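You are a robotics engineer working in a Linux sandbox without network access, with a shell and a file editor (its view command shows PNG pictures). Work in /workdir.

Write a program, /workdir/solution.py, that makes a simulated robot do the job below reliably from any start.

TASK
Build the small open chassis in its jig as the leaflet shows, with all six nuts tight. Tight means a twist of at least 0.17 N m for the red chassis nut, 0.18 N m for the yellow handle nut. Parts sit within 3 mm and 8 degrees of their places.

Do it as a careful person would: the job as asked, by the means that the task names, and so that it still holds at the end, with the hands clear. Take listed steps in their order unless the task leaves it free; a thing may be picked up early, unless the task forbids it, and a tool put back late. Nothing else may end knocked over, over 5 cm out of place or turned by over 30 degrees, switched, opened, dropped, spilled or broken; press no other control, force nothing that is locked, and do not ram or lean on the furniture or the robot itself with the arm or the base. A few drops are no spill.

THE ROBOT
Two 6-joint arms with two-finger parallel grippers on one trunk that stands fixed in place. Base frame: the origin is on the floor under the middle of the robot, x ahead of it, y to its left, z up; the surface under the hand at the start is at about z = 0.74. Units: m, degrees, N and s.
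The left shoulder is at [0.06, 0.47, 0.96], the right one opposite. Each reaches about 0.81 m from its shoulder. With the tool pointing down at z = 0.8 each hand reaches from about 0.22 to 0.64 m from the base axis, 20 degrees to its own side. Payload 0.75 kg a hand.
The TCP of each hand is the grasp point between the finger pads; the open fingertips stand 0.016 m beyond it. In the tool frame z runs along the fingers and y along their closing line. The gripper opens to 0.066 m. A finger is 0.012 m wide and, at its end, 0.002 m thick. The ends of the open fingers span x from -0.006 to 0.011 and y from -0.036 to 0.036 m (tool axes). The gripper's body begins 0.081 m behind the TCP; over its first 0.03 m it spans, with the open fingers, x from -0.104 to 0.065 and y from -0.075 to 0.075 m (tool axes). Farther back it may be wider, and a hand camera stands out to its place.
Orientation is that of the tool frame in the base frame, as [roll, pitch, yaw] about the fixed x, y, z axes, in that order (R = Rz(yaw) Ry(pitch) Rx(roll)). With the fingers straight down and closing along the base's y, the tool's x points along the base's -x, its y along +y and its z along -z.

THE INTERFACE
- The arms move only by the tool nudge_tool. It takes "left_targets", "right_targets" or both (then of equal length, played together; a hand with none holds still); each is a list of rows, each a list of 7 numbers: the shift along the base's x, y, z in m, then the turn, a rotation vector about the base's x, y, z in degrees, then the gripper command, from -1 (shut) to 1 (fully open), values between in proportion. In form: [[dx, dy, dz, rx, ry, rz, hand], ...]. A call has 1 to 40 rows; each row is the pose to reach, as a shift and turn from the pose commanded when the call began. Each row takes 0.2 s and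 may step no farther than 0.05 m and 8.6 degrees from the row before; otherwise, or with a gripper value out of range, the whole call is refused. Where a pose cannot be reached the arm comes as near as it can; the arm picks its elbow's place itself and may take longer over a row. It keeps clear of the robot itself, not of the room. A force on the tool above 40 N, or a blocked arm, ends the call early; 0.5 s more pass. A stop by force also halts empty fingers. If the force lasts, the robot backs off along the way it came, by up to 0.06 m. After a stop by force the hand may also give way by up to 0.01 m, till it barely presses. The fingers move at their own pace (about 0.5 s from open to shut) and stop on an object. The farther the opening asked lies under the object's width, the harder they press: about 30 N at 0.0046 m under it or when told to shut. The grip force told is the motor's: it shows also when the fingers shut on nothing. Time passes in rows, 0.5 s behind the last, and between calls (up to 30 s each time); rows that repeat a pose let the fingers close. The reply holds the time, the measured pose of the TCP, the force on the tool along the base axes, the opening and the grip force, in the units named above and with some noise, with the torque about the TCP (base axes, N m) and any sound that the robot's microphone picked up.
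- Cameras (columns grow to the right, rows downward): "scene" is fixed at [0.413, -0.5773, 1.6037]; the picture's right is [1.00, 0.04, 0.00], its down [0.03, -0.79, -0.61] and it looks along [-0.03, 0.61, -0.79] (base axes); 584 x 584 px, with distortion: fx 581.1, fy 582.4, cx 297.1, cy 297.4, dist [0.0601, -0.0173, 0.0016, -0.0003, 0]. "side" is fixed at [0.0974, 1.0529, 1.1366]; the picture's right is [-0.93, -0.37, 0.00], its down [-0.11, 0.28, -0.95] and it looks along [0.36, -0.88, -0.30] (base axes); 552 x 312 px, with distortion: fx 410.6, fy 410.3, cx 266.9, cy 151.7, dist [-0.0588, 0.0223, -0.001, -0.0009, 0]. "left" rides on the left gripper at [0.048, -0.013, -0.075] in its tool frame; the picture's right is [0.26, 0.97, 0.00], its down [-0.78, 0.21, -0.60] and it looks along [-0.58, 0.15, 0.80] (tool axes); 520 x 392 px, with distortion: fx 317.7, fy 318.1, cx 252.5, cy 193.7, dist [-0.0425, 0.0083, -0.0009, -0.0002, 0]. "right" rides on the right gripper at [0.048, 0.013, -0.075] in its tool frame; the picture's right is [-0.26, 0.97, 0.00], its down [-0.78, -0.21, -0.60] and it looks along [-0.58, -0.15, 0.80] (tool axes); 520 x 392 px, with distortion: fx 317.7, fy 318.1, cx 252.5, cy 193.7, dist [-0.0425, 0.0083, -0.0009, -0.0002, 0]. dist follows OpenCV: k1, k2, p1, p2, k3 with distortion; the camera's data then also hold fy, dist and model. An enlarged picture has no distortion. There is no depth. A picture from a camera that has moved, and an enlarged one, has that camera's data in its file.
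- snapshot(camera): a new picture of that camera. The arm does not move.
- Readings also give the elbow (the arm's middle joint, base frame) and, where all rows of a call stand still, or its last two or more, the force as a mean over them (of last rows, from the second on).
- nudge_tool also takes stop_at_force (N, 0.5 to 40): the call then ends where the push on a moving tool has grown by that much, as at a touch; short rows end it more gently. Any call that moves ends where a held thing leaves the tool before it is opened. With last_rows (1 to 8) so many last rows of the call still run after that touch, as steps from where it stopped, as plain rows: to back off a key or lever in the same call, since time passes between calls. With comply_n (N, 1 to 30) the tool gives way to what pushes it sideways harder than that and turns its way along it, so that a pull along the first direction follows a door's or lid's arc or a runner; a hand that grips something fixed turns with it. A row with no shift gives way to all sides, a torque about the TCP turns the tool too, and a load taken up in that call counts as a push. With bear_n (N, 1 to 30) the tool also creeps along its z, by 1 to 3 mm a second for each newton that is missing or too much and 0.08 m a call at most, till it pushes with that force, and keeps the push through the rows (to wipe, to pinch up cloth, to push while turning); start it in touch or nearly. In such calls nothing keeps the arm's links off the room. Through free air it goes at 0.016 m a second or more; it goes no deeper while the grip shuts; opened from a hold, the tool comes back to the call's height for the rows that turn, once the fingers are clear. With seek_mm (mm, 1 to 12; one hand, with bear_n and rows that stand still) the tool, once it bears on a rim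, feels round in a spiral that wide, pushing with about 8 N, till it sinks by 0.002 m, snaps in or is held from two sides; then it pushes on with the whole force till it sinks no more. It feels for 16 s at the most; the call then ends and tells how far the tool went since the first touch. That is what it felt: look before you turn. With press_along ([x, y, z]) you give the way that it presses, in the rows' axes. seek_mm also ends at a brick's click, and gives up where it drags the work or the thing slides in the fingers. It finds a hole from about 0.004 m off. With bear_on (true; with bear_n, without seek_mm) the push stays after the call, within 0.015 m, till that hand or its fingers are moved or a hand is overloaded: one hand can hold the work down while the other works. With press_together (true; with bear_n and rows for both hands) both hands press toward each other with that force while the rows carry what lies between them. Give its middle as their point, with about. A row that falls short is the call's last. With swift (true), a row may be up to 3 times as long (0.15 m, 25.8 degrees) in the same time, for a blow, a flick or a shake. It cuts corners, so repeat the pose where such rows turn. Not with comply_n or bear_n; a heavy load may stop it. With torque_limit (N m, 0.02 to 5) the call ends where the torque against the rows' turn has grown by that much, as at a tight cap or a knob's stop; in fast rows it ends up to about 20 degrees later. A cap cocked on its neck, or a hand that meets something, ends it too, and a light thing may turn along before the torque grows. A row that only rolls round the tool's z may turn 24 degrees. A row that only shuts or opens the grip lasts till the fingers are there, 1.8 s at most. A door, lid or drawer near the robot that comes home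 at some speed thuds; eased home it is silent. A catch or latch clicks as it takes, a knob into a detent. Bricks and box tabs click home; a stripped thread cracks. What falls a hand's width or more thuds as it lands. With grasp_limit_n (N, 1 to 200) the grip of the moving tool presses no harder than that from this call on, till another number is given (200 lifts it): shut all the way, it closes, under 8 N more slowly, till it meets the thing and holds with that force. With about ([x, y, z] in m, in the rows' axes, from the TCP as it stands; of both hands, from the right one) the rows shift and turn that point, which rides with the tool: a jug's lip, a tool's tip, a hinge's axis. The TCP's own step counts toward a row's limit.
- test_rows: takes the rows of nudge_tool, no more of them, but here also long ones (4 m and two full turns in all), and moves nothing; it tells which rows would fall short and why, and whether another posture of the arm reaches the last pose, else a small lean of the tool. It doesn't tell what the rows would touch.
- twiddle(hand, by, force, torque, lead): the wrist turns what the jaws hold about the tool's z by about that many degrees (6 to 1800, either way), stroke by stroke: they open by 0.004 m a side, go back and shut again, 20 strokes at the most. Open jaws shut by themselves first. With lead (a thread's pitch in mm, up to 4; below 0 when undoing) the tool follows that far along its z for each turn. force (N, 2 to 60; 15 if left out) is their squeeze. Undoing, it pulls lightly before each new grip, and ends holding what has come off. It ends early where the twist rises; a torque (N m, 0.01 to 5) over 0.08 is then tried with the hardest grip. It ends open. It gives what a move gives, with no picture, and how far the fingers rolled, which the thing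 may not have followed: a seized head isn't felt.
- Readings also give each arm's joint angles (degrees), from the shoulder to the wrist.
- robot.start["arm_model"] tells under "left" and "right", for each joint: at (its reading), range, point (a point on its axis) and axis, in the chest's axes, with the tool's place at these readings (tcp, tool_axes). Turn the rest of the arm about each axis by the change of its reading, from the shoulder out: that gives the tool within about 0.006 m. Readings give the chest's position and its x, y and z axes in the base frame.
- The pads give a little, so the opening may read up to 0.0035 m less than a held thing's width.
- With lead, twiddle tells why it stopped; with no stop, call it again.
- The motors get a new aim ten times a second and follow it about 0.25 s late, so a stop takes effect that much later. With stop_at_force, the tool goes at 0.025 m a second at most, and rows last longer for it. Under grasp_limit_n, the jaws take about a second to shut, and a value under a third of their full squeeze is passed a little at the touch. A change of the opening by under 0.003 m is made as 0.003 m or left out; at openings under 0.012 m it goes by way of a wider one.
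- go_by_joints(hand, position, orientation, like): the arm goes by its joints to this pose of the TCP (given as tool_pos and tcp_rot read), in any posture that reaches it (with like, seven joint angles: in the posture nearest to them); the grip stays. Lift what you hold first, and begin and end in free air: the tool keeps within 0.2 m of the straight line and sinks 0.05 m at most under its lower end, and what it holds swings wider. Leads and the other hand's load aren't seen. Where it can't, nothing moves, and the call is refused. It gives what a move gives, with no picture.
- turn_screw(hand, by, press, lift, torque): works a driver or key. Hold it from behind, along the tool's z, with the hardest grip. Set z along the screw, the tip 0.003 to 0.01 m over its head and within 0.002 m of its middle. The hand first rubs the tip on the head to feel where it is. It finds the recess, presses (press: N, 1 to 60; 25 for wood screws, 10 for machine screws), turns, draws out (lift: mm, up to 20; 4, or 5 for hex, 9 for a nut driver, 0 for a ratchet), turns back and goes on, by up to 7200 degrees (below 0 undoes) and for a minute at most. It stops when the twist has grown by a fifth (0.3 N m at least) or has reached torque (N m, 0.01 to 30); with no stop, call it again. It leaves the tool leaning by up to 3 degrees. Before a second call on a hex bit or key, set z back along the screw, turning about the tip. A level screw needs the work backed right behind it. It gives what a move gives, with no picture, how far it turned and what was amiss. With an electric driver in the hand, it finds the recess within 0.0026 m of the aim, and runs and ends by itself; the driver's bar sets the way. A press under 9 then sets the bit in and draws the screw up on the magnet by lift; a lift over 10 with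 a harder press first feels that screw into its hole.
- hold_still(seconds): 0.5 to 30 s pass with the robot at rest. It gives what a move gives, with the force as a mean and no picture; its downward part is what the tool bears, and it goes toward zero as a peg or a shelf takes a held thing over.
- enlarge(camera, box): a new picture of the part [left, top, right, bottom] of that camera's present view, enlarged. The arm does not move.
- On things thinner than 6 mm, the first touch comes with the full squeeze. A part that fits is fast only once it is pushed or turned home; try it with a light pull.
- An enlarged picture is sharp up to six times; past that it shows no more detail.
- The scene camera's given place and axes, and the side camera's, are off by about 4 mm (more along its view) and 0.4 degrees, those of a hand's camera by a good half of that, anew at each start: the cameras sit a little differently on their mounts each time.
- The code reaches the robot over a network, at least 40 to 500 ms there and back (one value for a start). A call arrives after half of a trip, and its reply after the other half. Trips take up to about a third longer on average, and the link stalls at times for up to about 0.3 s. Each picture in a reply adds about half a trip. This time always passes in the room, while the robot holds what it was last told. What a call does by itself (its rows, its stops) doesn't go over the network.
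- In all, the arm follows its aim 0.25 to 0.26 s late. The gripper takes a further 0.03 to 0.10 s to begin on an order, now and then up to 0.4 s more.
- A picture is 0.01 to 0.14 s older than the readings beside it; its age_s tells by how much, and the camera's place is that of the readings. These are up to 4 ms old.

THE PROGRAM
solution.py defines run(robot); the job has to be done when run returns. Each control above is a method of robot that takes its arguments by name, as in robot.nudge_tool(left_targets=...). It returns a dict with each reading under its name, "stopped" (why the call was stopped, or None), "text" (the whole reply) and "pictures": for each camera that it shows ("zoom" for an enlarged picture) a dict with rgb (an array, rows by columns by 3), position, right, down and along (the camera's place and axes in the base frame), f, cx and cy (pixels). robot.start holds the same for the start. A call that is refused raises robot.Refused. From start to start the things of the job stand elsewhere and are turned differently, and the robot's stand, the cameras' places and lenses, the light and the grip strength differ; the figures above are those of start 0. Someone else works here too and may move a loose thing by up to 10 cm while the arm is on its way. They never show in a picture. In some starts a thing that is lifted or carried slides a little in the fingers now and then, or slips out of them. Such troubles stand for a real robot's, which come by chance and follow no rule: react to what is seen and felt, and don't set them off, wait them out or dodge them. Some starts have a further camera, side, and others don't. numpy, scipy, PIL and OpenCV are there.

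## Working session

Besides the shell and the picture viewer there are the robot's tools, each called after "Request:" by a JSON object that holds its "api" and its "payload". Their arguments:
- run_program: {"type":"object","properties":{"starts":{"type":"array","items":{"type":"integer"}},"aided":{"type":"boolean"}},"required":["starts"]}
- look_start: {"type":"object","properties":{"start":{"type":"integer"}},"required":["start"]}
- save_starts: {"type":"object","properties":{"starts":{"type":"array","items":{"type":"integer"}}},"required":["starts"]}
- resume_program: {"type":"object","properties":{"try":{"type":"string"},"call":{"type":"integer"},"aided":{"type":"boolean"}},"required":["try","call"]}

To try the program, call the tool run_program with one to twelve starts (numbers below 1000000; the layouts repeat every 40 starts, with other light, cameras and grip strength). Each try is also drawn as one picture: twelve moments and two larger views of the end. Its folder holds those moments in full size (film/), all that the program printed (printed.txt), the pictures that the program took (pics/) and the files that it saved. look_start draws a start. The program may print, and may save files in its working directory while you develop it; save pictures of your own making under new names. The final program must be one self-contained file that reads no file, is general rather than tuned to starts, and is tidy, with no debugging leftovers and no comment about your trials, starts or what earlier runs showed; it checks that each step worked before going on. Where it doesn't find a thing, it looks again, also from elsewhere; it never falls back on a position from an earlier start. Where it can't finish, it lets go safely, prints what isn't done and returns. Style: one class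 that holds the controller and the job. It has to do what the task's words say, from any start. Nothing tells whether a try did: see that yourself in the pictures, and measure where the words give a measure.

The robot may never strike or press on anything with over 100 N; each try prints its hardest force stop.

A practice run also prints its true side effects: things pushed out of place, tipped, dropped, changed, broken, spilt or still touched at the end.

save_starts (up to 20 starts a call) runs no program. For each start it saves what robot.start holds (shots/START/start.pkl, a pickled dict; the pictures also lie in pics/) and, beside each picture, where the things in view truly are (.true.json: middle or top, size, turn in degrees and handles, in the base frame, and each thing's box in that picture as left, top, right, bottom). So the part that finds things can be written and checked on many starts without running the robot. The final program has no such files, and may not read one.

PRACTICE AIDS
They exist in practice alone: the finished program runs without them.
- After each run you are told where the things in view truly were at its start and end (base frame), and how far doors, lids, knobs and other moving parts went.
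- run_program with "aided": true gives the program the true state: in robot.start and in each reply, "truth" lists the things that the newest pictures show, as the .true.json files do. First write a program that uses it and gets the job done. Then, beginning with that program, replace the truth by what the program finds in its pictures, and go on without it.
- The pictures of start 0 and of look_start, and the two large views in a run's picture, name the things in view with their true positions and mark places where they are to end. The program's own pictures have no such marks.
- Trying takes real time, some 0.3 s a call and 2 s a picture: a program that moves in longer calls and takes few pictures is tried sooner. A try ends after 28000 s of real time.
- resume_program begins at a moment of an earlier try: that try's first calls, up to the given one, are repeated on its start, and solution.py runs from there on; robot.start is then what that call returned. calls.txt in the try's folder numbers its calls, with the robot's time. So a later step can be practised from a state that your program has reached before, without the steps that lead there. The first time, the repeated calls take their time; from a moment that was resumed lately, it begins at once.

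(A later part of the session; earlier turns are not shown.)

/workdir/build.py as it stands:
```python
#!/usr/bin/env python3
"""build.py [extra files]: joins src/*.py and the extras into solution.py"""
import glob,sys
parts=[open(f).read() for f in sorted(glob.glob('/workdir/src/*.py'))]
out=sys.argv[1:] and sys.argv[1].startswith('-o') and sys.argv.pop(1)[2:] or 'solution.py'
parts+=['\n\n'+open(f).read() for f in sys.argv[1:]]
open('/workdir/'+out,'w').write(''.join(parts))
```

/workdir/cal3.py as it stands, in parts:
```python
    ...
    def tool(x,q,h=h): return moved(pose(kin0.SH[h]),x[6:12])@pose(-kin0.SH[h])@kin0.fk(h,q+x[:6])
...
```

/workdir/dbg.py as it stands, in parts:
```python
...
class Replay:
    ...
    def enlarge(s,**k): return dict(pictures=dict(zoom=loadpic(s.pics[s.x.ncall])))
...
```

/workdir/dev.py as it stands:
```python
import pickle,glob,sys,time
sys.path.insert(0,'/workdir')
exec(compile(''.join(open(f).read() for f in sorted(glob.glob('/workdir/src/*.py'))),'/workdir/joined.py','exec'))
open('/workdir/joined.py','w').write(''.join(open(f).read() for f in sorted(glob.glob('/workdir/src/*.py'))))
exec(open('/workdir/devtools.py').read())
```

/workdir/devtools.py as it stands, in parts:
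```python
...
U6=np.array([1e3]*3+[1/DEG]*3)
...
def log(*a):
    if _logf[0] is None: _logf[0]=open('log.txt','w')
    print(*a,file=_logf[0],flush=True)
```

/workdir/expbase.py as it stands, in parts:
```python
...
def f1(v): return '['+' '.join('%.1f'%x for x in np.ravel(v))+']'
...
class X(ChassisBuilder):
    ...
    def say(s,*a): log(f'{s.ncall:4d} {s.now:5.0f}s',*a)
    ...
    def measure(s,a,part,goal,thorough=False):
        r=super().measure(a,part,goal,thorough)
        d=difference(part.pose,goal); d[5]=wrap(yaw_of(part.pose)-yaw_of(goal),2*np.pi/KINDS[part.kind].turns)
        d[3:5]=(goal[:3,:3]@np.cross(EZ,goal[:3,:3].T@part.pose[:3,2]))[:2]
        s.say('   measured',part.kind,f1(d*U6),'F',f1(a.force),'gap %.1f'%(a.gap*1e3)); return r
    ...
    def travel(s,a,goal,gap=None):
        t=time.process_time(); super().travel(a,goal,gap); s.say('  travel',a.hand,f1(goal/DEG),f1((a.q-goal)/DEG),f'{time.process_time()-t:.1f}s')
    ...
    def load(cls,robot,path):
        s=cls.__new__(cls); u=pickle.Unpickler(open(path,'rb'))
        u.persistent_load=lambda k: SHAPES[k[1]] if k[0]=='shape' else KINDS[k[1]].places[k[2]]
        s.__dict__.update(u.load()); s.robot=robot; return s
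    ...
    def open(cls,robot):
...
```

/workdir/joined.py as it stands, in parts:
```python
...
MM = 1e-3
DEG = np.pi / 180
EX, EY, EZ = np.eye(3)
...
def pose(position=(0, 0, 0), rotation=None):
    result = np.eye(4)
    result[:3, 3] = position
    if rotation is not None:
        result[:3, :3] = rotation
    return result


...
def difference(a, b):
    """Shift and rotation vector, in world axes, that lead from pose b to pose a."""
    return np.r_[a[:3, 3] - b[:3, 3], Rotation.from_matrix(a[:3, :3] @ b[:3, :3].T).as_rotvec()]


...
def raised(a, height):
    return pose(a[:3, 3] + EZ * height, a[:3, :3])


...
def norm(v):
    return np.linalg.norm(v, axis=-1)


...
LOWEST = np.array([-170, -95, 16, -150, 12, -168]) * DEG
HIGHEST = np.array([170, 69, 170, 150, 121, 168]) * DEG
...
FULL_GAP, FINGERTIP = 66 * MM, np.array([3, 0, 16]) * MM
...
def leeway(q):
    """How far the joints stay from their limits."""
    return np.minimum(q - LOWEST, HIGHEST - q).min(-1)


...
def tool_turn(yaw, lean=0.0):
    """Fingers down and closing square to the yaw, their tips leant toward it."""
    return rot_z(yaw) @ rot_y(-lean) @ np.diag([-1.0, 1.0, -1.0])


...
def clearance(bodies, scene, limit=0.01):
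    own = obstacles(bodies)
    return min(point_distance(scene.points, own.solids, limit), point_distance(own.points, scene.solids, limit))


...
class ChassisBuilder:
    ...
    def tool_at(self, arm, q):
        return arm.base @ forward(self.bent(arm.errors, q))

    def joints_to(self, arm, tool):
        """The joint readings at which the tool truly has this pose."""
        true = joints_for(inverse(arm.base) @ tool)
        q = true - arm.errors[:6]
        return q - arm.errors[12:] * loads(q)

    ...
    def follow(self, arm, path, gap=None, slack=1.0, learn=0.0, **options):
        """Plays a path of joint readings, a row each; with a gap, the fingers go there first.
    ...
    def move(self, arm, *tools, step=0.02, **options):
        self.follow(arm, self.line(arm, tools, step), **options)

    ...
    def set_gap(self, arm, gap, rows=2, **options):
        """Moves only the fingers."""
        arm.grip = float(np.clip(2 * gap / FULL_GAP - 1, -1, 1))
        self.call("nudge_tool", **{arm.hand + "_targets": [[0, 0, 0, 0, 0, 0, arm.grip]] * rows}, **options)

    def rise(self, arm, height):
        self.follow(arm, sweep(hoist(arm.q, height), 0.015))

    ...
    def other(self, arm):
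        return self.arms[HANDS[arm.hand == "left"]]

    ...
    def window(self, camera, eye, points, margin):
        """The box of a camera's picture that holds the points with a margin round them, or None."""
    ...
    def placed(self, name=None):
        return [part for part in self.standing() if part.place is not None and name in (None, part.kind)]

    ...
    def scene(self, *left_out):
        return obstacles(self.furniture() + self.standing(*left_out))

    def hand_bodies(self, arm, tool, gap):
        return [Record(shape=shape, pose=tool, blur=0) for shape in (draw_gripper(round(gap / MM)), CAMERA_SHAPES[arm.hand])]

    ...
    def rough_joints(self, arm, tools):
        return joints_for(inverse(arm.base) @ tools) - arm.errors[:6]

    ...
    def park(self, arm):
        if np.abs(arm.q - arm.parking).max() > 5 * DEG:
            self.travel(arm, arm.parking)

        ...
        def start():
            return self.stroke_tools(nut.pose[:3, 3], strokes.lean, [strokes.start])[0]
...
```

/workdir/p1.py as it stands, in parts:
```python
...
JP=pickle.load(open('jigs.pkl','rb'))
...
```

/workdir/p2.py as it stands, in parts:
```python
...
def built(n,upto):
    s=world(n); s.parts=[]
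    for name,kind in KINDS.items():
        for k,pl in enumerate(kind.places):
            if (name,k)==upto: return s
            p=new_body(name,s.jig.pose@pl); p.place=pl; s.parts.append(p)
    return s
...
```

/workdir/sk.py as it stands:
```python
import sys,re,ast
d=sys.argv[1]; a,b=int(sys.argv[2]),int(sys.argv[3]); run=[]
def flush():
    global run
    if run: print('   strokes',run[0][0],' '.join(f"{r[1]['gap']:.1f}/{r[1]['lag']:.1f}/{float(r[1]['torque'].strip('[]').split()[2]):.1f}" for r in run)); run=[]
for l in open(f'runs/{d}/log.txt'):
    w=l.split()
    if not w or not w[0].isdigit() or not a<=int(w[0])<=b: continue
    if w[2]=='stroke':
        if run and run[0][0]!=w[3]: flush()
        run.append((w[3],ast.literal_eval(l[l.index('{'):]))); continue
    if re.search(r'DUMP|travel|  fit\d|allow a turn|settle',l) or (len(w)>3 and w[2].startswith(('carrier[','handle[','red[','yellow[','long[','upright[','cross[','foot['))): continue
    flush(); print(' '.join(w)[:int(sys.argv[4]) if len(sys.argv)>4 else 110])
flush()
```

```bash
cd /workdir && python3 sk.py 024_start4 600 730 170 | cut -c1-170; echo; awk '$1>=660 && $1<=700' runs/024_start4/log.txt | grep "carrier\[" | cut -c1-900
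```

```text
604 1128s measured red [-0.4 -0.1 0.8 -0.1 -0.2 -3.4] F [-11.4 -7.8 0.4] gap 31.7
608 1131s measured red [-0.3 -0.0 0.7 0.2 -0.1 -4.2] F [-1.4 -2.2 4.1] gap 31.7
   strokes 24 21.5/0.6/0.7 23.1/1.1/1.2 23.1/1.3/2.2 23.1/1.0/1.7 23.1/1.1/2.2 23.1/1.1/1.6 23.1/1.4/1.9 22.8/1.6/2.3 23.1/1.3/1.8 22.8/1.5/2.7
632 1212s measured red [-0.6 0.3 1.4 -0.3 -0.5 -3.2] F [2.6 1.6 -7.4] gap 31.7
632 1212s SETBACK RuntimeError('the red nut has not come tight') < next_step:2066 next_step:1929 tighten:2053 tighten:1878
639 1226s SURVEY [485.0 -89.1 802.5] missing {} 2s
640 1230s STROKES right lean 0 -159 327
645 1240s measured red [-0.6 0.3 1.5 -0.3 -0.6 -2.4] F [-1.0 -0.9 1.4] gap 31.7
649 1243s measured red [-0.6 0.6 1.3 -0.0 -0.5 -2.4] F [3.2 2.4 4.7] gap 31.7
650 1248s STOPPED stopped in row 11 (right hand): the held thing left the tool; the commanded pose is now the measured one
650 1248s TEXT ['stopped in row 11 (right hand): the held thing left the tool; the commanded pose is now the measured one']
650 1248s SETBACK RuntimeError('stopped in row 11 (right hand): the held thing left the tool; the commanded pose is now the measured one') < next_step:2066 next_step:1929
659 1260s SURVEY [485.0 -89.1 802.5] missing {} 47s
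660 1292s STROKES right lean 0 -159 327
665 1303s measured red [-0.3 -0.2 0.3 -0.0 0.1 -0.9] F [-5.9 -4.3 1.6] gap 32.3
669 1306s measured red [-0.3 -0.2 0.3 0.2 0.1 -0.9] F [-1.2 -1.4 4.0] gap 32.3
   strokes 24 23.1/1.3/1.8 22.8/1.6/2.1 22.8/1.5/2.7
679 1333s measured red [-0.4 -0.4 0.5 0.1 -0.1 -1.0] F [3.6 3.3 -6.7] gap 31.7
679 1333s TIGHT red [59.5 -90.5 63.1 0.0 -0.1 89.0]
680 1336s PLAN foot right cost 0.1 w 24.0 tip [0.0 0.0 7.5] lean 0 from [-3.9 -95.8 79.4 0.1 1.7 89.6] to [-150.2 -119.8 0.0 0.0 0.0 67.5] relay 12.2s
685 1360s SETBACK RuntimeError('the foot is not where it was') < next_step:2066 next_step:1935 pick:2045 pick:1710 confirm:1650
690 1369s SURVEY [421.4 -94.7 826.4] missing {} 52s
691 1401s PLAN foot left cost 1.1 w 24.0 tip [0.0 0.0 9.2] lean 20 from [2.7 92.6 43.1 5.2 -9.1 88.3] to [-129.9 60.2 0.0 0.0 0.0 22.5] relay 13.3s
698 1436s SETBACK RuntimeError('the foot is not where it was') < next_step:2066 next_step:1935 pick:2045 pick:1710 confirm:1650
712 1540s SURVEY [427.5 92.4 790.0] missing {} 138s
713 1572s PLAN foot left cost 0.1 w 24.0 tip [0.0 0.0 7.5] lean 0 from [-1.0 88.3 62.5 0.0 -0.0 87.0] to [-9.7 200.0 -0.0 0.0 0.0 45.0] relay 12.5s
716 1590s SETBACK RuntimeError('the foot is not where it was') < next_step:2066 next_step:1935 pick:2045 pick:1710 confirm:1650
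716 1590s END cpu 404

 690  1369s     handle[-15.0 -185.7 0.0 0.0] upright[-87.4 319.8 -0.0 0.0] upright[-77.8 429.5 -0.0 0.0] red[217.1 -336.3 0.0 0.0] yellow[-151.2 -6.9 0.0 0.0] yellow[156.4 -291.1 0.0 0.0] carrier[-7.0 -307.3 0.0 0.0] carrier[13.6 -236.6 0.0 0.0] red[-166.2 -222.8 0.0 0.0] foot*[60.0 89.9 8.2 0.0] foot*[-60.9 -90.5 8.2 0.0] foot*[-60.3 89.2 8.2 0.0] long*[60.5 -0.3 22.5 0.0] red[-159.2 -383.1 -0.4 1.8] long*[-60.5 -1.0 22.6 0.0] cross*[-0.3 -89.6 42.6 0.0] cross*[0.7 89.4 42.6 0.0] red*[59.5 -90.5 63.1 0.1] foot[2.7 92.6 43.1 9.5]
```

```bash
cd /workdir && python3 sk.py 024_start19 265 300 170; python3 sk.py 024_start19 405 430 170; python3 sk.py 024_start19 525 580 170 | cut -c1-170; echo;  python3 sk.py 024_start13 280 325 170
```

```text
265 415s measured foot [0.0 -0.1 2.1 0.3 -0.4 -0.2] F [-0.2 0.3 2.9] gap 23.0
269 418s measured foot [-0.1 0.0 0.4 0.6 -0.4 0.4] F [-8.1 5.7 5.4] gap 23.0
274 422s measured foot [-0.2 -0.1 0.1 0.1 -0.1 -0.0] F [3.7 -2.4 -7.3] gap 29.9
274 422s DELIVERED foot [-59.9 90.1 8.2 -0.0 0.0 90.0] True
275 425s SETBACK RuntimeError('a foot is not to be found') < next_step:2066 next_step:1931
288 487s SURVEY [466.3 154.2 748.3] missing {} 54s
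289 505s PLAN long left cost 4.5 w 20.0 tip [-60.0 0.0 8.9] lean 35 from [-81.8 200.9 -0.0 -0.0 0.0 171.7] to [60.0 -0.2 22.6 -0.0 0.0 90.0] 2.3s
406 667s measured long [1.1 -1.3 -0.0 0.0 0.2 0.0] F [8.5 -8.4 7.9] gap 19.2
411 672s measured long [1.0 -1.4 -0.0 -0.0 0.1 0.0] F [1.3 -1.9 -6.5] gap 26.2
411 672s DELIVERED long [-59.1 -1.1 22.5 -0.0 0.0 90.2] True
412 675s PLAN cross left cost 0.7 w 20.0 tip [-30.0 0.0 6.4] lean 5 from [69.9 271.6 -0.0 -0.0 0.0 174.0] to [-190.0 0.7 -0.0 -0.0 0.0 90.0] relay 1.7s
416 683s SETBACK RuntimeError('the cross rail cannot be taken as planned') < next_step:2066 next_step:1935 pick:2045 pick:1713
421 692s SURVEY [595.9 335.6 750.0] missing {} 2s
422 695s PLAN cross left cost 0.6 w 20.0 tip [-10.0 0.0 7.3] lean 15 from [73.1 321.6 -0.0 0.0 0.0 2.5] to [-190.1 -19.3 -0.0 -0.0 0.0 90.0] relay 1.6s
527 858s measured cross [0.1 -0.1 27.9 1.5 1.3 -0.2] F [-5.0 4.7 0.9] gap 19.0
531 861s measured cross [0.9 -0.7 0.4 -0.9 -0.0 0.1] F [-1.7 1.3 6.6] gap 19.0
536 866s measured cross [1.0 -0.7 0.3 -0.4 0.0 0.1] F [0.0 -1.7 -7.0] gap 26.2
536 866s DELIVERED cross [1.6 88.6 42.5 -0.0 0.0 179.8] True
537 869s PLAN red right cost 2.1 w 24.0 tip [0.0 0.0 8.9] lean 35 from [-6.9 -261.0 0.0 0.0 0.0 43.6] to [59.7 -90.2 62.6 0.0 0.0 0.0] 0.0s
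543 890s SETBACK RuntimeError('the red nut is not where it was') < next_step:2066 next_step:1935 pick:2045 pick:1710 confirm:1650
548 898s SURVEY [519.1 -197.0 749.0] missing {} 4s
549 903s PLAN red right cost 3.1 w 24.0 tip [0.0 0.0 8.9] lean 35 from [-6.4 -260.8 -0.6 -0.3 0.4 -53.4] to [59.7 -90.2 62.6 0.0 0.0 0.0] 1.2s
552 909s SETBACK RuntimeError('the red nut is not where it was') < next_step:2066 next_step:1935 pick:2045 pick:1710 confirm:1650
557 917s SURVEY [519.7 -196.8 748.4] missing {} 5s
558 923s PLAN red right cost 4.0 w 24.0 tip [0.0 0.0 9.8] lean 50 from [-5.5 -326.9 0.0 0.0 0.0 50.8] to [59.7 -90.2 62.6 0.0 0.0 0.0] 1.2s
561 929s SETBACK RuntimeError('the red nut is not where it was') < next_step:2066 next_step:1935 pick:2045 pick:1710 confirm:1650
566 940s SURVEY [520.5 -262.9 749.0] missing {} 5s
567 947s PLAN red right cost 4.2 w 24.0 tip [0.0 0.0 8.9] lean 35 from [-6.4 -260.9 -0.6 0.6 0.2 49.3] to [59.7 -90.2 62.6 0.0 0.0 0.0] 1.3s
570 956s SETBACK RuntimeError('the red nut is not where it was') < next_step:2066 next_step:1935 pick:2045 pick:1710 confirm:1650
575 964s SURVEY [519.6 -196.9 748.4] missing {} 4s
576 969s PLAN red right cost 4.7 w 24.0 tip [0.0 0.0 8.5] lean 30 from [-155.3 -399.0 -0.0 0.0 0.0 36.2] to [59.7 -90.2 62.6 0.0 0.0 0.0] 1.3s

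280 427s measured foot [-0.6 0.6 17.9 0.5 -0.2 0.2] F [0.7 -0.8 3.0] gap 4.2
284 428s measured foot [0.4 -1.6 7.6 0.1 -0.5 0.2] F [4.3 -6.4 1.6] gap 4.2
290 433s measured foot [-0.0 -0.2 1.2 0.4 -0.3 0.2] F [-3.5 3.0 3.1] gap 4.2
294 435s measured foot [0.4 -0.3 0.6 0.2 0.0 0.1] F [6.1 -9.0 -1.2] gap 4.2
299 438s measured foot [0.4 -0.4 0.0 -0.1 -0.2 -0.2] F [1.6 -2.2 -7.3] gap 12.3
299 438s DELIVERED foot [-59.8 -90.3 8.2 -0.0 -0.0 89.8] True
300 440s SETBACK RuntimeError('a foot is not to be found') < next_step:2066 next_step:1931
312 500s SURVEY [474.2 -89.4 748.3] missing {} 62s
313 514s PLAN long left cost 6.5 w 20.0 tip [-75.0 0.0 9.2] lean 40 from [-47.9 162.5 0.0 -0.0 0.0 1.3] to [60.0 -0.2 22.6 -0.0 -0.0 90.0] 2.6s
```

```bash
cd /workdir && cat p1.py p2.py; ls shots; python3 - <<'E'
import pickle,numpy as np
j=pickle.load(open('/workdir/jigs.pkl','rb'))
print(type(j)); 
for k in (j if isinstance(j,dict) else range(len(j))):
    s=pickle.load(open(f'/workdir/shots/{k}/start.pkl','rb'))
    print(k,np.round(j[k][:3,3],3),round(np.degrees(np.arctan2(j[k][1,0],j[k][0,0])),1),np.round(s['chest position'],3),s['arm_model']['left']['point'][1],s['arm_model']['right']['point'][1])
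E
```

```text
from dev import *
JP=pickle.load(open('jigs.pkl','rb'))
def world(n):
    r=pickle.load(open(f'shots/{n}/start.pkl','rb')); s=ChassisBuilder(Record(start=r))
    s.jig=new_body('jig',JP[n]); s.leaflet=new_body('leaflet',JP[n]@pose([.12,0,0])); T={}
    for f in glob.glob(f'shots/{n}/pics/*.true.json'):
        for t in json.load(open(f))['things']: T[tuple(t['centre'])]=t
    s.parts=true_bodies(T.values()); return s
def desc(c):
    lean=np.arctan2(-c.grasp[2,0],-c.grasp[2,2])/DEG; x=apply(c.grasp,FINGERTIP)[0]*1e3
    return f'{c.arm.hand[0]}{c.cost:.1f}/l{lean:.0f}/x{x:.0f}'+('s' if c.width<.01 else '')
if __name__=='__main__':
  for n in map(int,sys.argv[1:]):
    s=world(n); out=[]; t0=time.time()
    out.append('park %s'%[round(s.parkings(a)[0][0]/DEG) for a in s.arms.values()])
    for name,kind in KINDS.items():
        out.append('| '+name)
        for it in range(12):
            if not s.open_places(name): break
            if not s.loose(name):
                for y in np.arange(-.5,0,.02):
                    p=new_body(name,s.jig.pose@pose([-.1,y,0]))
                    if clearance([p],obstacles(s.parts),.03)>.029: break
                s.parts.append(p)
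            try: c=s.plan(name)
            except RuntimeError: out.append('NONE'); p=s.loose(name)[0]; p.place=s.open_places(name)[0]; p.pose=s.jig.pose@p.place; continue
            p=c.source.part; p.pose=c.target.where; p.place=c.target.place; out.append(desc(c)+('>' if p.place is None else ''))
            if kind.nut and p.place is not None:
                try: b=s.best_strokes(p); out.append(f'[{b.arm.hand[0]}{b.lean/DEG:.0f}:{b.span/DEG:.0f}]')
                except RuntimeError: out.append('[NONE]')
    print(n,(JP[n][:2,3]*1e3).round(),round(time.time()-t0),' '.join(out),flush=True)
from p1 import *
def built(n,upto):
    s=world(n); s.parts=[]
    for name,kind in KINDS.items():
        for k,pl in enumerate(kind.places):
            if (name,k)==upto: return s
            p=new_body(name,s.jig.pose@pl); p.place=pl; s.parts.append(p)
    return s
if __name__=='__main__':
  for n in map(int,sys.argv[1:]):
    print(n,(JP[n][:2,3]*1e3).round(), yaw_of(JP[n])/DEG, [a.base[:3,3] for a in world(n).arms.values()])
    for first in (0,1):
        s=built(n,('carrier',0)); K=KINDS['carrier']; g=grasps_for('carrier')
        for k in (first,1-first):
            st=s.place_stop('carrier',g,K.places[k],s.scene()); res=[]
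            for h in HANDS:
                for i in range(len(g.poses)):
                    c=s.grasp_cost('carrier',h,i)
                    if c<np.inf:
                        c+=s.best_turn(st,h,i)[0]
                        if c<np.inf: res.append((round(c,1),h[0],round(apply(g.poses[i],FINGERTIP)[0]*1e3),round(np.arctan2(g.poses[i][0,2],-g.poses[i][2,2])/DEG)))
            print(' carrier',k,len(res),sorted(res)[:6])
            p=new_body('carrier',s.jig.pose@K.places[k]); p.place=K.places[k]; s.parts.append(p)
    s=built(n,('carrier',0))
    for nut in [p for p in s.parts if p.kind=='red']:
        seat=nut.pose[:3,3]; scene=s.scene(nut); print(' nut',nut.place[:2,3])
        for arm in s.arms.values():
            for lean in (0,10,20,30,40,50):
                yaws=-7.5*DEG*np.arange(48)+180*DEG; tools=s.stroke_tools(seat,lean*DEG,yaws); q=s.rough_joints(arm,tools); row=''
                for k in range(48):
                    if q[k,2]<=27*DEG: row+='e'
                    elif leeway(q[k])<=3*DEG: row+=str(1+np.argmin(np.minimum(q[k]-LOWEST,HIGHEST-q[k])))
                    else:
                        hb=s.hand_bodies(arm,tools[k],.034)
                        row+='.' if clearance(hb,scene)>3*MM else ('L' if clearance(hb,obstacles([s.leaflet]))<=3*MM else 'x')
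                if row.count('e')<48: print('   ',arm.hand[0],'%2d'%lean,row)
0
1
10
11
12
13
14
15
16
17
18
19
2
3
4
5
6
7
8
9
<class 'dict'>
0 [0.475 0.145 0.74 ] 0.3 [-0.    0.    0.96] [0.06, 0.47, 0.0] [0.06, -0.47, 0.0]
1 [0.48 0.15 0.74] -0.1 [0.   0.   0.96] [0.06, 0.47, 0.0] [0.06, -0.47, 0.0]
2 [ 0.473 -0.003  0.74 ] 0.0 [-0.   -0.    0.96] [0.06, 0.47, 0.0] [0.06, -0.47, 0.0]
3 [0.478 0.05  0.74 ] -0.8 [-0.   -0.    0.96] [0.06, 0.47, 0.0] [0.06, -0.47, 0.0]
4 [0.425 0.031 0.74 ] 0.3 [ 0.   -0.    0.96] [0.06, 0.47, 0.0] [0.06, -0.47, 0.0]
5 [0.477 0.157 0.74 ] 0.4 [-0.    0.    0.96] [0.06, 0.47, 0.0] [0.06, -0.47, 0.0]
6 [0.484 0.109 0.74 ] -0.5 [-0.    0.    0.96] [0.06, 0.47, 0.0] [0.06, -0.47, 0.0]
7 [ 0.477 -0.051  0.74 ] 0.1 [-0.   -0.    0.96] [0.06, 0.47, 0.0] [0.06, -0.47, 0.0]
8 [0.428 0.01  0.74 ] -0.2 [-0.   -0.    0.96] [0.06, 0.47, 0.0] [0.06, -0.47, 0.0]
9 [0.486 0.048 0.74 ] -0.3 [0.   0.   0.96] [0.06, 0.47, 0.0] [0.06, -0.47, 0.0]
10 [0.433 0.1   0.74 ] -0.2 [-0.   -0.    0.96] [0.06, 0.47, 0.0] [0.06, -0.47, 0.0]
11 [0.479 0.05  0.74 ] 0.8 [-0.   -0.    0.96] [0.06, 0.47, 0.0] [0.06, -0.47, 0.0]
12 [0.528 0.105 0.74 ] -0.3 [-0.   -0.    0.96] [0.06, 0.47, 0.0] [0.06, -0.47, 0.0]
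13 [0.533 0.001 0.74 ] -0.2 [-0.   -0.    0.96] [0.06, 0.47, 0.0] [0.06, -0.47, 0.0]
14 [0.432 0.061 0.74 ] -1.3 [ 0.   -0.    0.96] [0.06, 0.47, 0.0] [0.06, -0.47, 0.0]
15 [ 0.531 -0.004  0.74 ] 0.4 [-0.    0.    0.96] [0.06, 0.47, 0.0] [0.06, -0.47, 0.0]
16 [0.421 0.1   0.74 ] -0.5 [-0.    0.    0.96] [0.06, 0.47, 0.0] [0.06, -0.47, 0.0]
17 [0.513 0.154 0.74 ] 0.2 [-0.    0.    0.96] [0.06, 0.47, 0.0] [0.06, -0.47, 0.0]
18 [0.429 0.057 0.74 ] 0.0 [0.   0.   0.96] [0.06, 0.47, 0.0] [0.06, -0.47, 0.0]
19 [0.525 0.064 0.74 ] -0.3 [-0.    0.    0.96] [0.06, 0.47, 0.0] [0.06, -0.47, 0.0]
```

```bash
cd /workdir && cat > p5.py <<'E'
from p2 import *
def tools_for(centre,lean,yaws):
    return np.array([pose(centre+EZ*0.011-t@(FINGERTIP-EZ*4*MM),t) for t in (tool_turn(y,lean) for y in yaws)])
for n in map(int,sys.argv[1:]):
    s=built(n,('carrier',0)); print(n,(JP[n][:2,3]*1e3).round())
    for nut in [p for p in s.parts if p.kind=='red' and p.place[0,3]>0][1:]:
        seat=nut.pose[:3,3]; scene=s.scene(nut); print(' nut',nut.place[:2,3])
        for lean in range(15,76,10):
            rows=[]
            for arm in s.arms.values():
                yaws=(120-4*np.arange(61))*DEG; tools=tools_for(seat,lean*DEG,yaws); q=s.rough_joints(arm,tools); row=''
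                for k in range(len(yaws)):
                    if q[k,2]<=33*DEG: row+=' '
                    elif leeway(q[k])<=3*DEG: row+='abcdef'[np.argmin(np.minimum(q[k]-LOWEST,HIGHEST-q[k]))]
                    else:
                        c=clearance(s.hand_bodies(arm,tools[k],.031),scene); row+='x' if c<0 else str(min(int(c*1e3),9))
                rows.append(row)
            print('   %2d'%lean,'|'.join(rows))
E
OMP_NUM_THREADS=1 python3 p5.py 17 19 12 13 7 3
```

```text
17 [513. 154.]
 nut [ 0.06 -0.09]
   15                                                              |                                                             
   25                               xxxxxxxxxxxx034444444          |                                                             
   35                           xxxxxxxxxxxxxxxx024443444455       |                                                             
   45                          xxxxxxxxxxxxxeeee0333444444444      |                 bbbb                                        
   55                          xxxxxxxxxxxxeeedee243344444444b     |            b4334eeeexxxxb                                   
   65                         bbx20xxxxxxxxxddddd44xxxxxxx55bb     |          bbb444eeeeeexxxbbb                                 
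   75                          bbxxxxxxxxxdddddddd1xxxxxxxxbbb     |          bbbb421ddddxxxbbbb                                 
19 [525.  64.]
 nut [ 0.06 -0.09]
   15                                                              |                                                             
   25                                                              |                                                             
   35                                                              |            4344430xxxxxxxxxx                                
   45                                   bxxxxxxx023344             |         4444443330xxxxxxxxxxxxx                             
   55                                 bxxxxxxeeeee433444b          |        b44444334eeeeeeexxxxxxxxb                            
   65                                bbxxxxxxeddee4xxxxxbb         |       bb444444444ddddxxxxxxxxxxbb                           
   75                                bbbxxxxxddddd1xxxxbbb         |       bbb4444431dddddddxxxxxxxbbb                           
12 [528. 105.]
 nut [ 0.06 -0.09]
   15                                                              |                                                             
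   25                                                              |                                                             
   35                                   xxxxxxxx024443             |                                                             
   45                               bxxxxxxxxxxx023344444          |            b443330xxxxxxxxb                                 
   55                              bxxxxxxxeeeeeee43344444b        |          b444334eeeeeexxxxxxb                               
   65                             bbxxxxxxxxxddd144xxxxxxbb        |         bb444444eeddexxxxxxxbb                              
   75                             bbbxxxxxxxdddddd1xxxxxxbb        |         bbb44431ddddddxxxxxbbb                              
13 [533.   1.]
 nut [ 0.06 -0.09]
   15                                                              |                                                             
   25                                                              |           44444430xxxxxxxxxxxxx                             
   35                                                              |        54444344430xxxxxxxxxxxxxxxx                          
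   45                                                              |       444444443330xeeeexxxxxxxxxxxxb                        
   55                                                              |      b44444443343eeedeeexxxxxxxxxxxb                        
   65                                       bbeeeebb               |      b554444444441dddddxxxxxxxxx2xxb                        
   75                                      bbbbddbbbbb             |      bbb444444211dddddddxxxxxxxxxxbb                        
7 [477. -51.]
 nut [ 0.06 -0.09]
   15                                                              |5554455445554555520x032xxxxxxxxx355545430x02555              
   25                                                              |4444444445444444420xxxxxxxxxxxxxxxxxxxxxxx0344               
   35                                                              |3434444554444344420xxxxxxxxxxxxxxxxxxxxxxx024                
   45                                                              |344444444444444332eeeeeeeexxxxxxxxxxxxxxxx03                 
   55                                                              |b344444444444433420xddddxxxxxxxxxxxxxxxxxx0                  
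   65                                         bbeeebb              | b4444455444444444dddddddxxxxxxx02xxxxxxxbb                  
   75                                       bbbbdddbbbb            | bbb44444444444211ddddddddxxxxxxxxxxxxxxbb                   
3 [478.  50.]
 nut [ 0.06 -0.09]
   15                                                              |               5531x023xx                                    
   25                                                              |       454444444431xxxxxxxxxxxxxx                            
   35                                     xxxxxx0234434            |     44554444434431xxxxxxxxxxxxxxxx                          
   45                                 xxxxxxxxxx0233444444         |    4444444444433eeeeeexxxxxxxxxxxxx                         
   55                                bxxxxxxxeeeeeee3444444b       |   b4444444444334eeddeexxxxxxxxxxxxxb                        
   65                               bbxxxxxxxxxddd4xxxxxxx5bb      |   bb445554444444ddddddxxxxxxxxxx2xbb                        
   75                               bbbxxxxxxddddddxxxxxxxbbb      |    bb4454444443ddddddddxxxxxxxxxxbbb                        
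```

```bash
cd /workdir && grep -H "STROKES" runs/0*/log.txt | awk -F: '!s[$1]++' | cut -c1-100; python3 sk.py 024_start0 560 900 120 | tail -32
```

```text
runs/024_start0/log.txt: 458   710s STROKES left lean 30 -51 57
runs/024_start12/log.txt: 519   733s STROKES left lean 45 -51 30
runs/024_start13/log.txt: 609   896s STROKES left lean 40 -51 45
runs/024_start17/log.txt: 633   893s STROKES left lean 40 -51 36
runs/024_start19/log.txt: 617  1018s STROKES right lean 45 -276 30
runs/024_start2/log.txt: 680   871s STROKES right lean 20 -243 66
runs/024_start4/log.txt: 535   922s STROKES right lean 0 -159 327
runs/024_start7/log.txt: 578  1060s STROKES left lean 45 -54 51
737 1636s SETBACK RuntimeError('the red nut has not come tight') < next_step:2066 next_step:1929 tighten:2053 tighten:18
744 1649s SURVEY [415.9 54.6 802.5] missing {} 2s
745 1653s STROKES left lean 0 -240 330
750 1664s measured red [-0.2 0.4 0.2 0.9 0.6 -7.2] F [1.0 -0.8 3.4] gap 31.2
754 1668s measured red [-0.1 0.2 0.3 0.5 0.1 -6.5] F [0.9 -1.8 4.8] gap 31.2
   strokes 24 18.6/0.4/0.5
757 1683s STOPPED stopped in row 15 (left hand): the held thing left the tool; the commanded pose is now the measured on
757 1683s TEXT ['stopped in row 15 (left hand): the held thing left the tool; the commanded pose is now the measured one
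757 1683s SETBACK RuntimeError('stopped in row 15 (left hand): the held thing left the tool; the commanded pose is now t
766 1696s SURVEY [415.9 54.6 802.5] missing {} 2s
767 1701s STROKES left lean 0 -240 330
772 1712s measured red [-0.1 0.3 0.3 0.5 0.1 -5.8] F [0.5 -1.6 3.3] gap 31.2
776 1715s measured red [-0.1 0.3 0.3 0.4 0.0 -4.9] F [0.2 -0.8 3.6] gap 31.2
   strokes 24 21.7/0.1/0.4 20.5/0.4/-0.1 21.7/0.3/0.4 17.9/0.0/0.1 21.7/0.1/0.5 18.6/0.3/0.1 18.6/0.3/0.5 17.9/0.2/0.5 17.5/0.0/-0.3 17.9/0.1/0.7 20.1/0.3/-0.1
802 1807s measured red [-0.1 0.4 0.2 0.8 0.4 -3.3] F [9.0 -10.9 -4.5] gap 32.3
802 1807s SETBACK RuntimeError('the red nut has not come tight') < next_step:2066 next_step:1929 tighten:2053 tighten:18
809 1820s SURVEY [415.9 54.6 802.5] missing {} 2s
810 1824s STROKES left lean 0 -240 330
815 1835s measured red [-0.0 0.3 0.3 0.7 0.2 -2.3] F [0.6 0.2 4.6] gap 31.2
819 1838s measured red [0.0 0.3 0.3 0.5 -0.0 -2.0] F [-0.3 0.4 3.4] gap 31.2
   strokes 24 21.7/0.3/0.7 17.5/-0.2/0.4 15.6/0.0/0.5 17.5/0.3/0.8 17.1/0.5/0.6 16.0/0.1/-0.5 17.5/0.5/0.6 16.3/0.4/0.5 17.1/-0.1/0.5 17.5/-0.1/0.8 17.1/-0.1/0.6
845 1932s measured red [-0.0 0.4 0.2 0.7 0.3 -0.7] F [6.4 -8.6 -3.8] gap 32.3
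845 1932s SETBACK RuntimeError('the red nut has not come tight') < next_step:2066 next_step:1929 tighten:2053 tighten:18
852 1945s SURVEY [415.9 54.6 802.5] missing {} 2s
853 1949s STROKES left lean 0 -240 330
858 1960s measured red [-0.0 0.4 0.2 0.8 0.4 -0.1] F [-1.6 0.6 4.0] gap 31.2
862 1963s measured red [0.0 0.3 0.3 0.5 -0.1 1.2] F [1.7 -0.8 3.4] gap 31.2
   strokes 24 22.8/0.3/0.4 16.7/0.2/0.9 17.5/0.4/0.6 17.1/0.6/0.3 16.7/0.1/0.6 16.0/0.1/0.8 16.7/-0.0/0.3 15.6/-0.2/-0.4 15.6/-0.3/-0.4 17.1/0.2/-0.3 16.0/-0.2/0.2
888 2055s measured red [0.0 0.3 0.2 0.6 0.2 2.2] F [6.7 -7.2 -5.3] gap 31.9
888 2055s SETBACK RuntimeError('the red nut has not come tight') < next_step:2066 next_step:1929 tighten:2053 tighten:18
895 2068s SURVEY [415.9 54.6 802.5] missing {} 2s
896 2072s STROKES left lean 0 -240 330
```

```bash
cd /workdir && python3 sk.py 024_start0 458 737 120 | grep -v "measured red \[.* [0-9][0-9]\.[0-9] " | cut -c1-260; ls runs/024_start0/state* | tail -12
```

```text
458 710s STROKES left lean 30 -51 57
462 715s measured red [-0.0 0.1 6.2 0.2 -0.1 -0.7] F [1.8 -1.3 4.9] gap 30.4
466 718s measured red [-0.0 0.1 6.3 0.3 -0.2 -1.0] F [1.7 -1.3 3.4] gap 30.4
   strokes 12 21.7/0.2/1.9 21.7/0.4/2.2 21.7/0.1/1.9 21.7/0.3/2.0 21.7/0.4/1.7 21.7/0.3/2.5 21.7/0.4/2.1 21.7/0.5/1.9 21.7/0.3/2.5 21.7/0.3/2.0 21.7/0.4/1.8 21.7/0.4/2.1
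493 818s measured red [-0.1 0.2 4.8 0.2 -0.4 -1.1] F [14.2 -11.9 -5.3] gap 31.5
   strokes 12 21.7/0.2/0.8 21.7/0.5/1.4 21.7/0.2/2.2 21.7/0.3/1.5 21.7/0.2/1.5 21.7/0.2/1.8 21.7/0.4/2.3 21.7/0.4/1.8 21.7/0.3/1.2 21.7/0.3/1.7 21.7/0.2/2.0 21.7/0.2/1.6
520 918s measured red [0.1 0.1 3.2 0.0 -0.4 -0.9] F [16.3 -11.2 -5.3] gap 31.5
   strokes 12 21.7/0.1/2.1 21.7/0.2/1.9 21.7/0.3/1.8 21.7/0.3/1.4 21.7/0.4/0.4 21.7/0.3/2.2 21.7/0.3/2.2 21.7/0.5/2.1 21.7/0.3/2.0 21.7/0.4/2.3 21.7/0.7/1.7 21.7/0.4/2.3
547 1017s measured red [0.1 0.0 1.7 0.1 -0.4 -0.6] F [11.1 -8.2 -5.0] gap 31.5
   strokes 12 21.7/0.2/1.7 21.7/0.5/1.2 21.7/0.3/1.9 21.7/0.2/2.1 21.7/0.2/1.5 21.7/0.4/1.1 21.7/0.3/2.1 21.7/0.4/1.9
566 1084s measured red [0.1 -0.0 0.7 0.0 -0.4 -0.7] F [14.1 -11.6 -5.1] gap 31.5
   strokes 12 21.7/0.1/1.8 21.7/0.1/1.8
573 1102s measured red [0.1 0.0 0.5 0.0 -0.4 -0.5] F [14.9 -11.7 -5.3] gap 31.5
   strokes 24 21.3/0.3/1.9 21.7/1.1/3.4 21.7/0.2/1.0 21.7/0.1/0.9 21.7/0.2/0.6 22.8/0.8/2.4 21.7/0.2/1.1 22.4/1.1/3.2 22.4/1.2/3.8 22.0/1.9/3.9 22.4/2.1/3.9
599 1193s measured red [0.1 0.1 0.2 0.2 -0.2 -0.6] F [2.0 -1.2 -6.0] gap 32.7
599 1193s TIGHT red [60.6 -89.6 62.8 0.2 -0.2 -0.6]
600 1196s PLAN red right cost 0.7 w 24.0 tip [0.0 0.0 7.7] lean 20 from [-92.9 -257.7 0.0 0.0 -0.0 -50.7] to [-59.5 -90.
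612 1231s picked gap 22.8 sq 29.8 tips in part [0.0 0.7 8.9]
627 1247s measured red [-0.5 0.1 7.5 2.3 -2.0 0.2] F [-11.0 -17.3 0.1] gap 22.8
632 1252s measured red [-0.3 -0.0 6.2 0.1 0.1 0.3] F [2.1 1.8 -6.6] gap 29.6
632 1252s DELIVERED red [-60.1 -90.1 68.7 0.0 -0.0 -44.7] True
633 1255s STROKES left lean 0 -240 330
640 1282s measured red [-0.5 0.4 6.3 0.4 0.1 0.9] F [-3.1 3.8 2.3] gap 32.7
644 1286s measured red [-0.4 0.3 6.3 0.3 -0.1 1.6] F [-5.2 6.3 0.9] gap 32.7
   strokes 12 21.7/0.7/0.7 21.7/0.6/0.2
651 1312s measured red [-0.1 0.2 4.5 0.3 -0.1 2.9] F [13.4 -13.9 -2.8] gap 31.9
   strokes 12 21.7/0.3/0.2 21.7/0.6/0.0
658 1338s measured red [-0.1 0.2 2.8 0.3 0.0 4.0] F [13.7 -15.5 -3.6] gap 31.9
   strokes 12 21.7/0.3/0.1 21.7/0.7/0.9
665 1364s measured red [-0.0 0.2 1.0 0.3 -0.2 4.4] F [7.7 -7.6 -5.2] gap 31.5
   strokes 24 22.8/0.7/1.0 22.8/0.8/0.9 21.7/0.6/0.7 21.7/0.5/-0.1 21.7/2.0/2.7 22.0/0.5/0.2 21.3/0.8/0.9 21.3/0.5/0.3 17.5/0.5/0.0 21.3/0.8/0.5 21.3/0.9/0.8
691 1454s measured red [-0.0 0.2 0.3 0.4 -0.0 4.5] F [12.1 -13.3 -2.5] gap 32.3
691 1454s SETBACK RuntimeError('the red nut has not come tight') < next_step:2066 next_step:1929 tighten:2053 tighten:18
701 1504s SURVEY [415.9 54.6 802.5] missing {} 101s
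702 1530s STROKES left lean 0 -240 330
707 1542s measured red [-0.1 0.3 0.3 0.5 -0.0 4.7] F [-0.2 0.7 3.8] gap 31.2
711 1546s measured red [-0.0 0.2 0.3 0.3 -0.1 6.0] F [0.4 -1.9 3.7] gap 31.2
   strokes 24 22.4/0.5/0.7 22.0/-0.0/-0.7 19.4/0.5/0.5 18.6/0.6/0.5 20.5/0.8/0.3 17.1/0.2/0.2 22.4/-0.1/0.1 20.5/0.6/-0.1 18.6/0.9/1.2 22.4/0.3/0.2 20.5/0.8/0.8
737 1636s measured red [-0.1 0.4 0.2 0.7 0.3 7.2] F [6.0 -6.1 -5.8] gap 32.7
737 1636s SETBACK RuntimeError('the red nut has not come tight') < next_step:2066 next_step:1929 tighten:2053 tighten:18
runs/024_start0/state_692_1457.0_-49.pkl
runs/024_start0/state_702_1530.1_-5.pkl
runs/024_start0/state_738_1639.0_-49.pkl
runs/024_start0/state_745_1653.3_-52.pkl
runs/024_start0/state_758_1684.6_-47.pkl
runs/024_start0/state_767_1700.7_-52.pkl
runs/024_start0/state_803_1809.7_-49.pkl
runs/024_start0/state_810_1823.6_-52.pkl
runs/024_start0/state_846_1934.8_-49.pkl
runs/024_start0/state_853_1948.9_-52.pkl
runs/024_start0/state_889_2058.1_-49.pkl
runs/024_start0/state_896_2072.2_-52.pkl
```

```bash
cd /workdir && cat > e12.py <<'E'
def pad_tools(centre,lean,yaws):
    return np.array([pose(centre+EZ*0.011-t@(FINGERTIP-EZ*4*MM),t) for t in (tool_turn(y,lean) for y in yaws)])
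def truth(s,nut):
    r=s.robot.enlarge(camera='scene',box=s.window('scene',s.eyes['scene'],nut.pose[None,:3,3],0.03)); s.ncall+=1
    t=[t for t in r.get('truth',[]) if isinstance(t,dict) and 'nut' in t.get('name','') and norm(np.array(t['centre'][:2])-nut.pose[:2,3])<0.02]
    return (t[0]['yaw'],t[0]['centre'][2]) if t else None
def go_to(s,a,c,lean,y0,y1,gap=None,**k):
    path=[s.joints_to(a,t) for t in pad_tools(c,lean,np.linspace(y0,y1,int(abs(y1-y0)/(7.5*DEG))+2)[1:])]
    try: s.follow(a,path+path[-1:],gap,**k); st=''
    except RuntimeError as e: st=str(e)[:90]
    d=difference(a.tool@pose(FINGERTIP),s.tool_at(a,path[-1])@pose(FINGERTIP))*U6
    return f'y {y1/DEG:.0f} gap {a.gap*1e3:.1f} sq {a.squeeze:.0f} off {f1(d[[0,1,2,5]])} l6 {(a.aim-a.q)[5]/DEG:.1f} Tz {a.torque[2]:.2f} {st}'
def trial(s,nut,a,lean,y0,span,free):
    seat=s.jig.pose@nut.place; c=np.r_[nut.pose[:2,3],seat[2,3]]; ym=y0-span/2; G=0.033
    def over(y):
        s.move(a,raised(a.tool,0.004),step=0.004); s.measure(a,nut,seat); s.move(a,pad_tools(c,lean,[y])[0],step=0.01)
    def back(y,y2=y0):
        s.set_gap(a,G); go_to(s,a,c,lean,y,y2); s.measure(a,nut,seat); s.move(a,pad_tools(c,lean,[y2])[0],step=0.01)
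    s.park(s.other(a)); s.travel(a,s.joints_to(a,raised(pad_tools(nut.pose[:3,3],lean,[ym])[0],0.025)),G); s.measure(a,nut,seat)
    s.move(a,pad_tools(nut.pose[:3,3],lean,[ym])[0],step=0.008); go_to(s,a,nut.pose[:3,3],lean,ym,y0)
    while free and nut.pose[2,3]-seat[2,3]>1.5*MM:
        p=nut.pose[:3,3]-EZ*MM
        s.say('RUN',go_to(s,a,p,lean,y0,y0-315*DEG,0,grasp_limit_n=12)); go_to(s,a,p,lean,y0-315*DEG,y0,G); s.measure(a,nut,seat); s.say(truth(s,nut))
    def steps(grip,y0,n,d,stop=None):
        s.set_gap(a,0,rows=3,grasp_limit_n=grip); g0=a.gap; s.say('GRIP',grip,'%.1f'%(g0*1e3),truth(s,nut)); y=y0; after=99
        for k in range(n):
            r=go_to(s,a,c-EZ*MM,lean,y,y-d); y-=d; s.say('  ',r,truth(s,nut) if after<99 or k%3==0 or stop is None else '')
            if stop and after==99 and a.gap>g0+0.4*MM: after=stop
            if after<99: after-=1
            if after<0 or a.gap<0.02: return y,True
        return y,False
    if free:
        for _ in range(3):
            y,done=steps(200,y0,31,10*DEG,3); back(y)
            if done: break
    n=int(min(span,56*DEG)/(4*DEG))
    s.say('PROFILE'); y,_=steps(200,y0,n,4*DEG); back(y)
    for limit in (0.15,0.25,0.35,0.5):
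        ye=y0-min(span,56*DEG); s.set_gap(a,0,rows=3,grasp_limit_n=200); s.say('LIMIT',limit,'%.1f'%(a.gap*1e3),truth(s,nut))
        s.say('  ',go_to(s,a,c-EZ*MM,lean,y0,ye,torque_limit=limit),truth(s,nut)); back(ye if a.sure else ym)
    s.rise(a,0.05)
def run(robot):
    s=X.open(robot)
    try:
        log([ (t.get('name'),t.keys()) for t in robot.start.get('truth',[])][:30])
        far,near=s.placed('red')
        trial(s,near,s.arms['left'],0,-240*DEG,330*DEG,True)
        trial(s,far,s.arms['left'],35*DEG,-54*DEG,54*DEG,False)
    except Exception: log(traceback.format_exc())
E
python3 build.py devtools.py expbase.py e12.py; grep -n "^633 " runs/024_start0/calls.txt
```

```text
633:633 1255.4 s hold_still
```

Request:
{"api": "resume_program", "payload": {"try": "024_start0", "call": 633, "aided": true}}

```text
start 0: the program ran to its end; ended at 1731 s after 297 calls; force stops 0; side effects: none; picture: runs/025_start0/film.png
truly, at the start (base frame, m): chassis foot middle [0.298, 0.329, 0.773], turned -86.0 degrees; chassis foot middle [0.303, 0.027, 0.773], turned 134.0 degrees; chassis foot middle [0.352, 0.258, 0.773], turned -58.0 degrees; chassis foot middle [0.533, -0.024, 0.773], turned -162.0 degrees; long black rail middle [0.429, 0.329, 0.755], turned 1.0 degrees; black cross rail middle [0.496, 0.438, 0.791], turned 13.0 degrees; silver upright middle [0.319, 0.455, 0.77], turned -45.0 degrees; blue board carrier middle [0.495, -0.078, 0.748], turned 0.0 degrees; long black rail middle [0.461, 0.377, 0.755], turned 2.0 degrees; black cross rail middle [0.55, 0.542, 0.791], turned -21.0 degrees; silver upright middle [0.625, 0.405, 0.77], turned 64.0 degrees; blue board carrier middle [0.561, -0.189, 0.748], turned -16.0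 degrees; orange carrying handle middle [0.379, -0.033, 0.758], turned 5.0 degrees; red chassis nut middle [0.315, -0.109, 0.747], turned -87.0 degrees; red chassis nut middle [0.641, -0.127, 0.747], turned 156.0 degrees; red chassis nut middle [0.386, -0.107, 0.747], turned 89.0 degrees
truly, at the end (base frame, m): chassis foot middle [0.54, 0.24, 0.781], turned -90.0 degrees; chassis foot middle [0.54, 0.06, 0.781], turned 178.0 degrees; chassis foot middle [0.42, 0.06, 0.781], turned -91.0 degrees; chassis foot middle [0.42, 0.24, 0.781], turned -90.0 degrees; long black rail middle [0.419, 0.15, 0.778], turned -90.0 degrees; black cross rail middle [0.48, 0.061, 0.834], turned 0.0 degrees; silver upright middle [0.319, 0.455, 0.77], turned -45.0 degrees; blue board carrier middle [0.495, -0.078, 0.748], turned 0.0 degrees; long black rail middle [0.54, 0.151, 0.778], turned -89.0 degrees; black cross rail middle [0.481, 0.24, 0.834], turned 0.0 degrees; silver upright middle [0.625, 0.405, 0.77], turned 64.0 degrees; blue board carrier middle [0.561, -0.189, 0.748], turned -16.0 degrees; orange carrying handle middle [0.379, -0.033, 0.758], turned 5.0 degrees; red chassis nut middle [0.54, 0.06, 0.81], turned -127.0 degrees; red chassis nut middle [0.641, -0.127, 0.747], turned 156.0 degrees; red chassis nut middle [0.42, 0.06, 0.81], turned 49.0 degrees
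```

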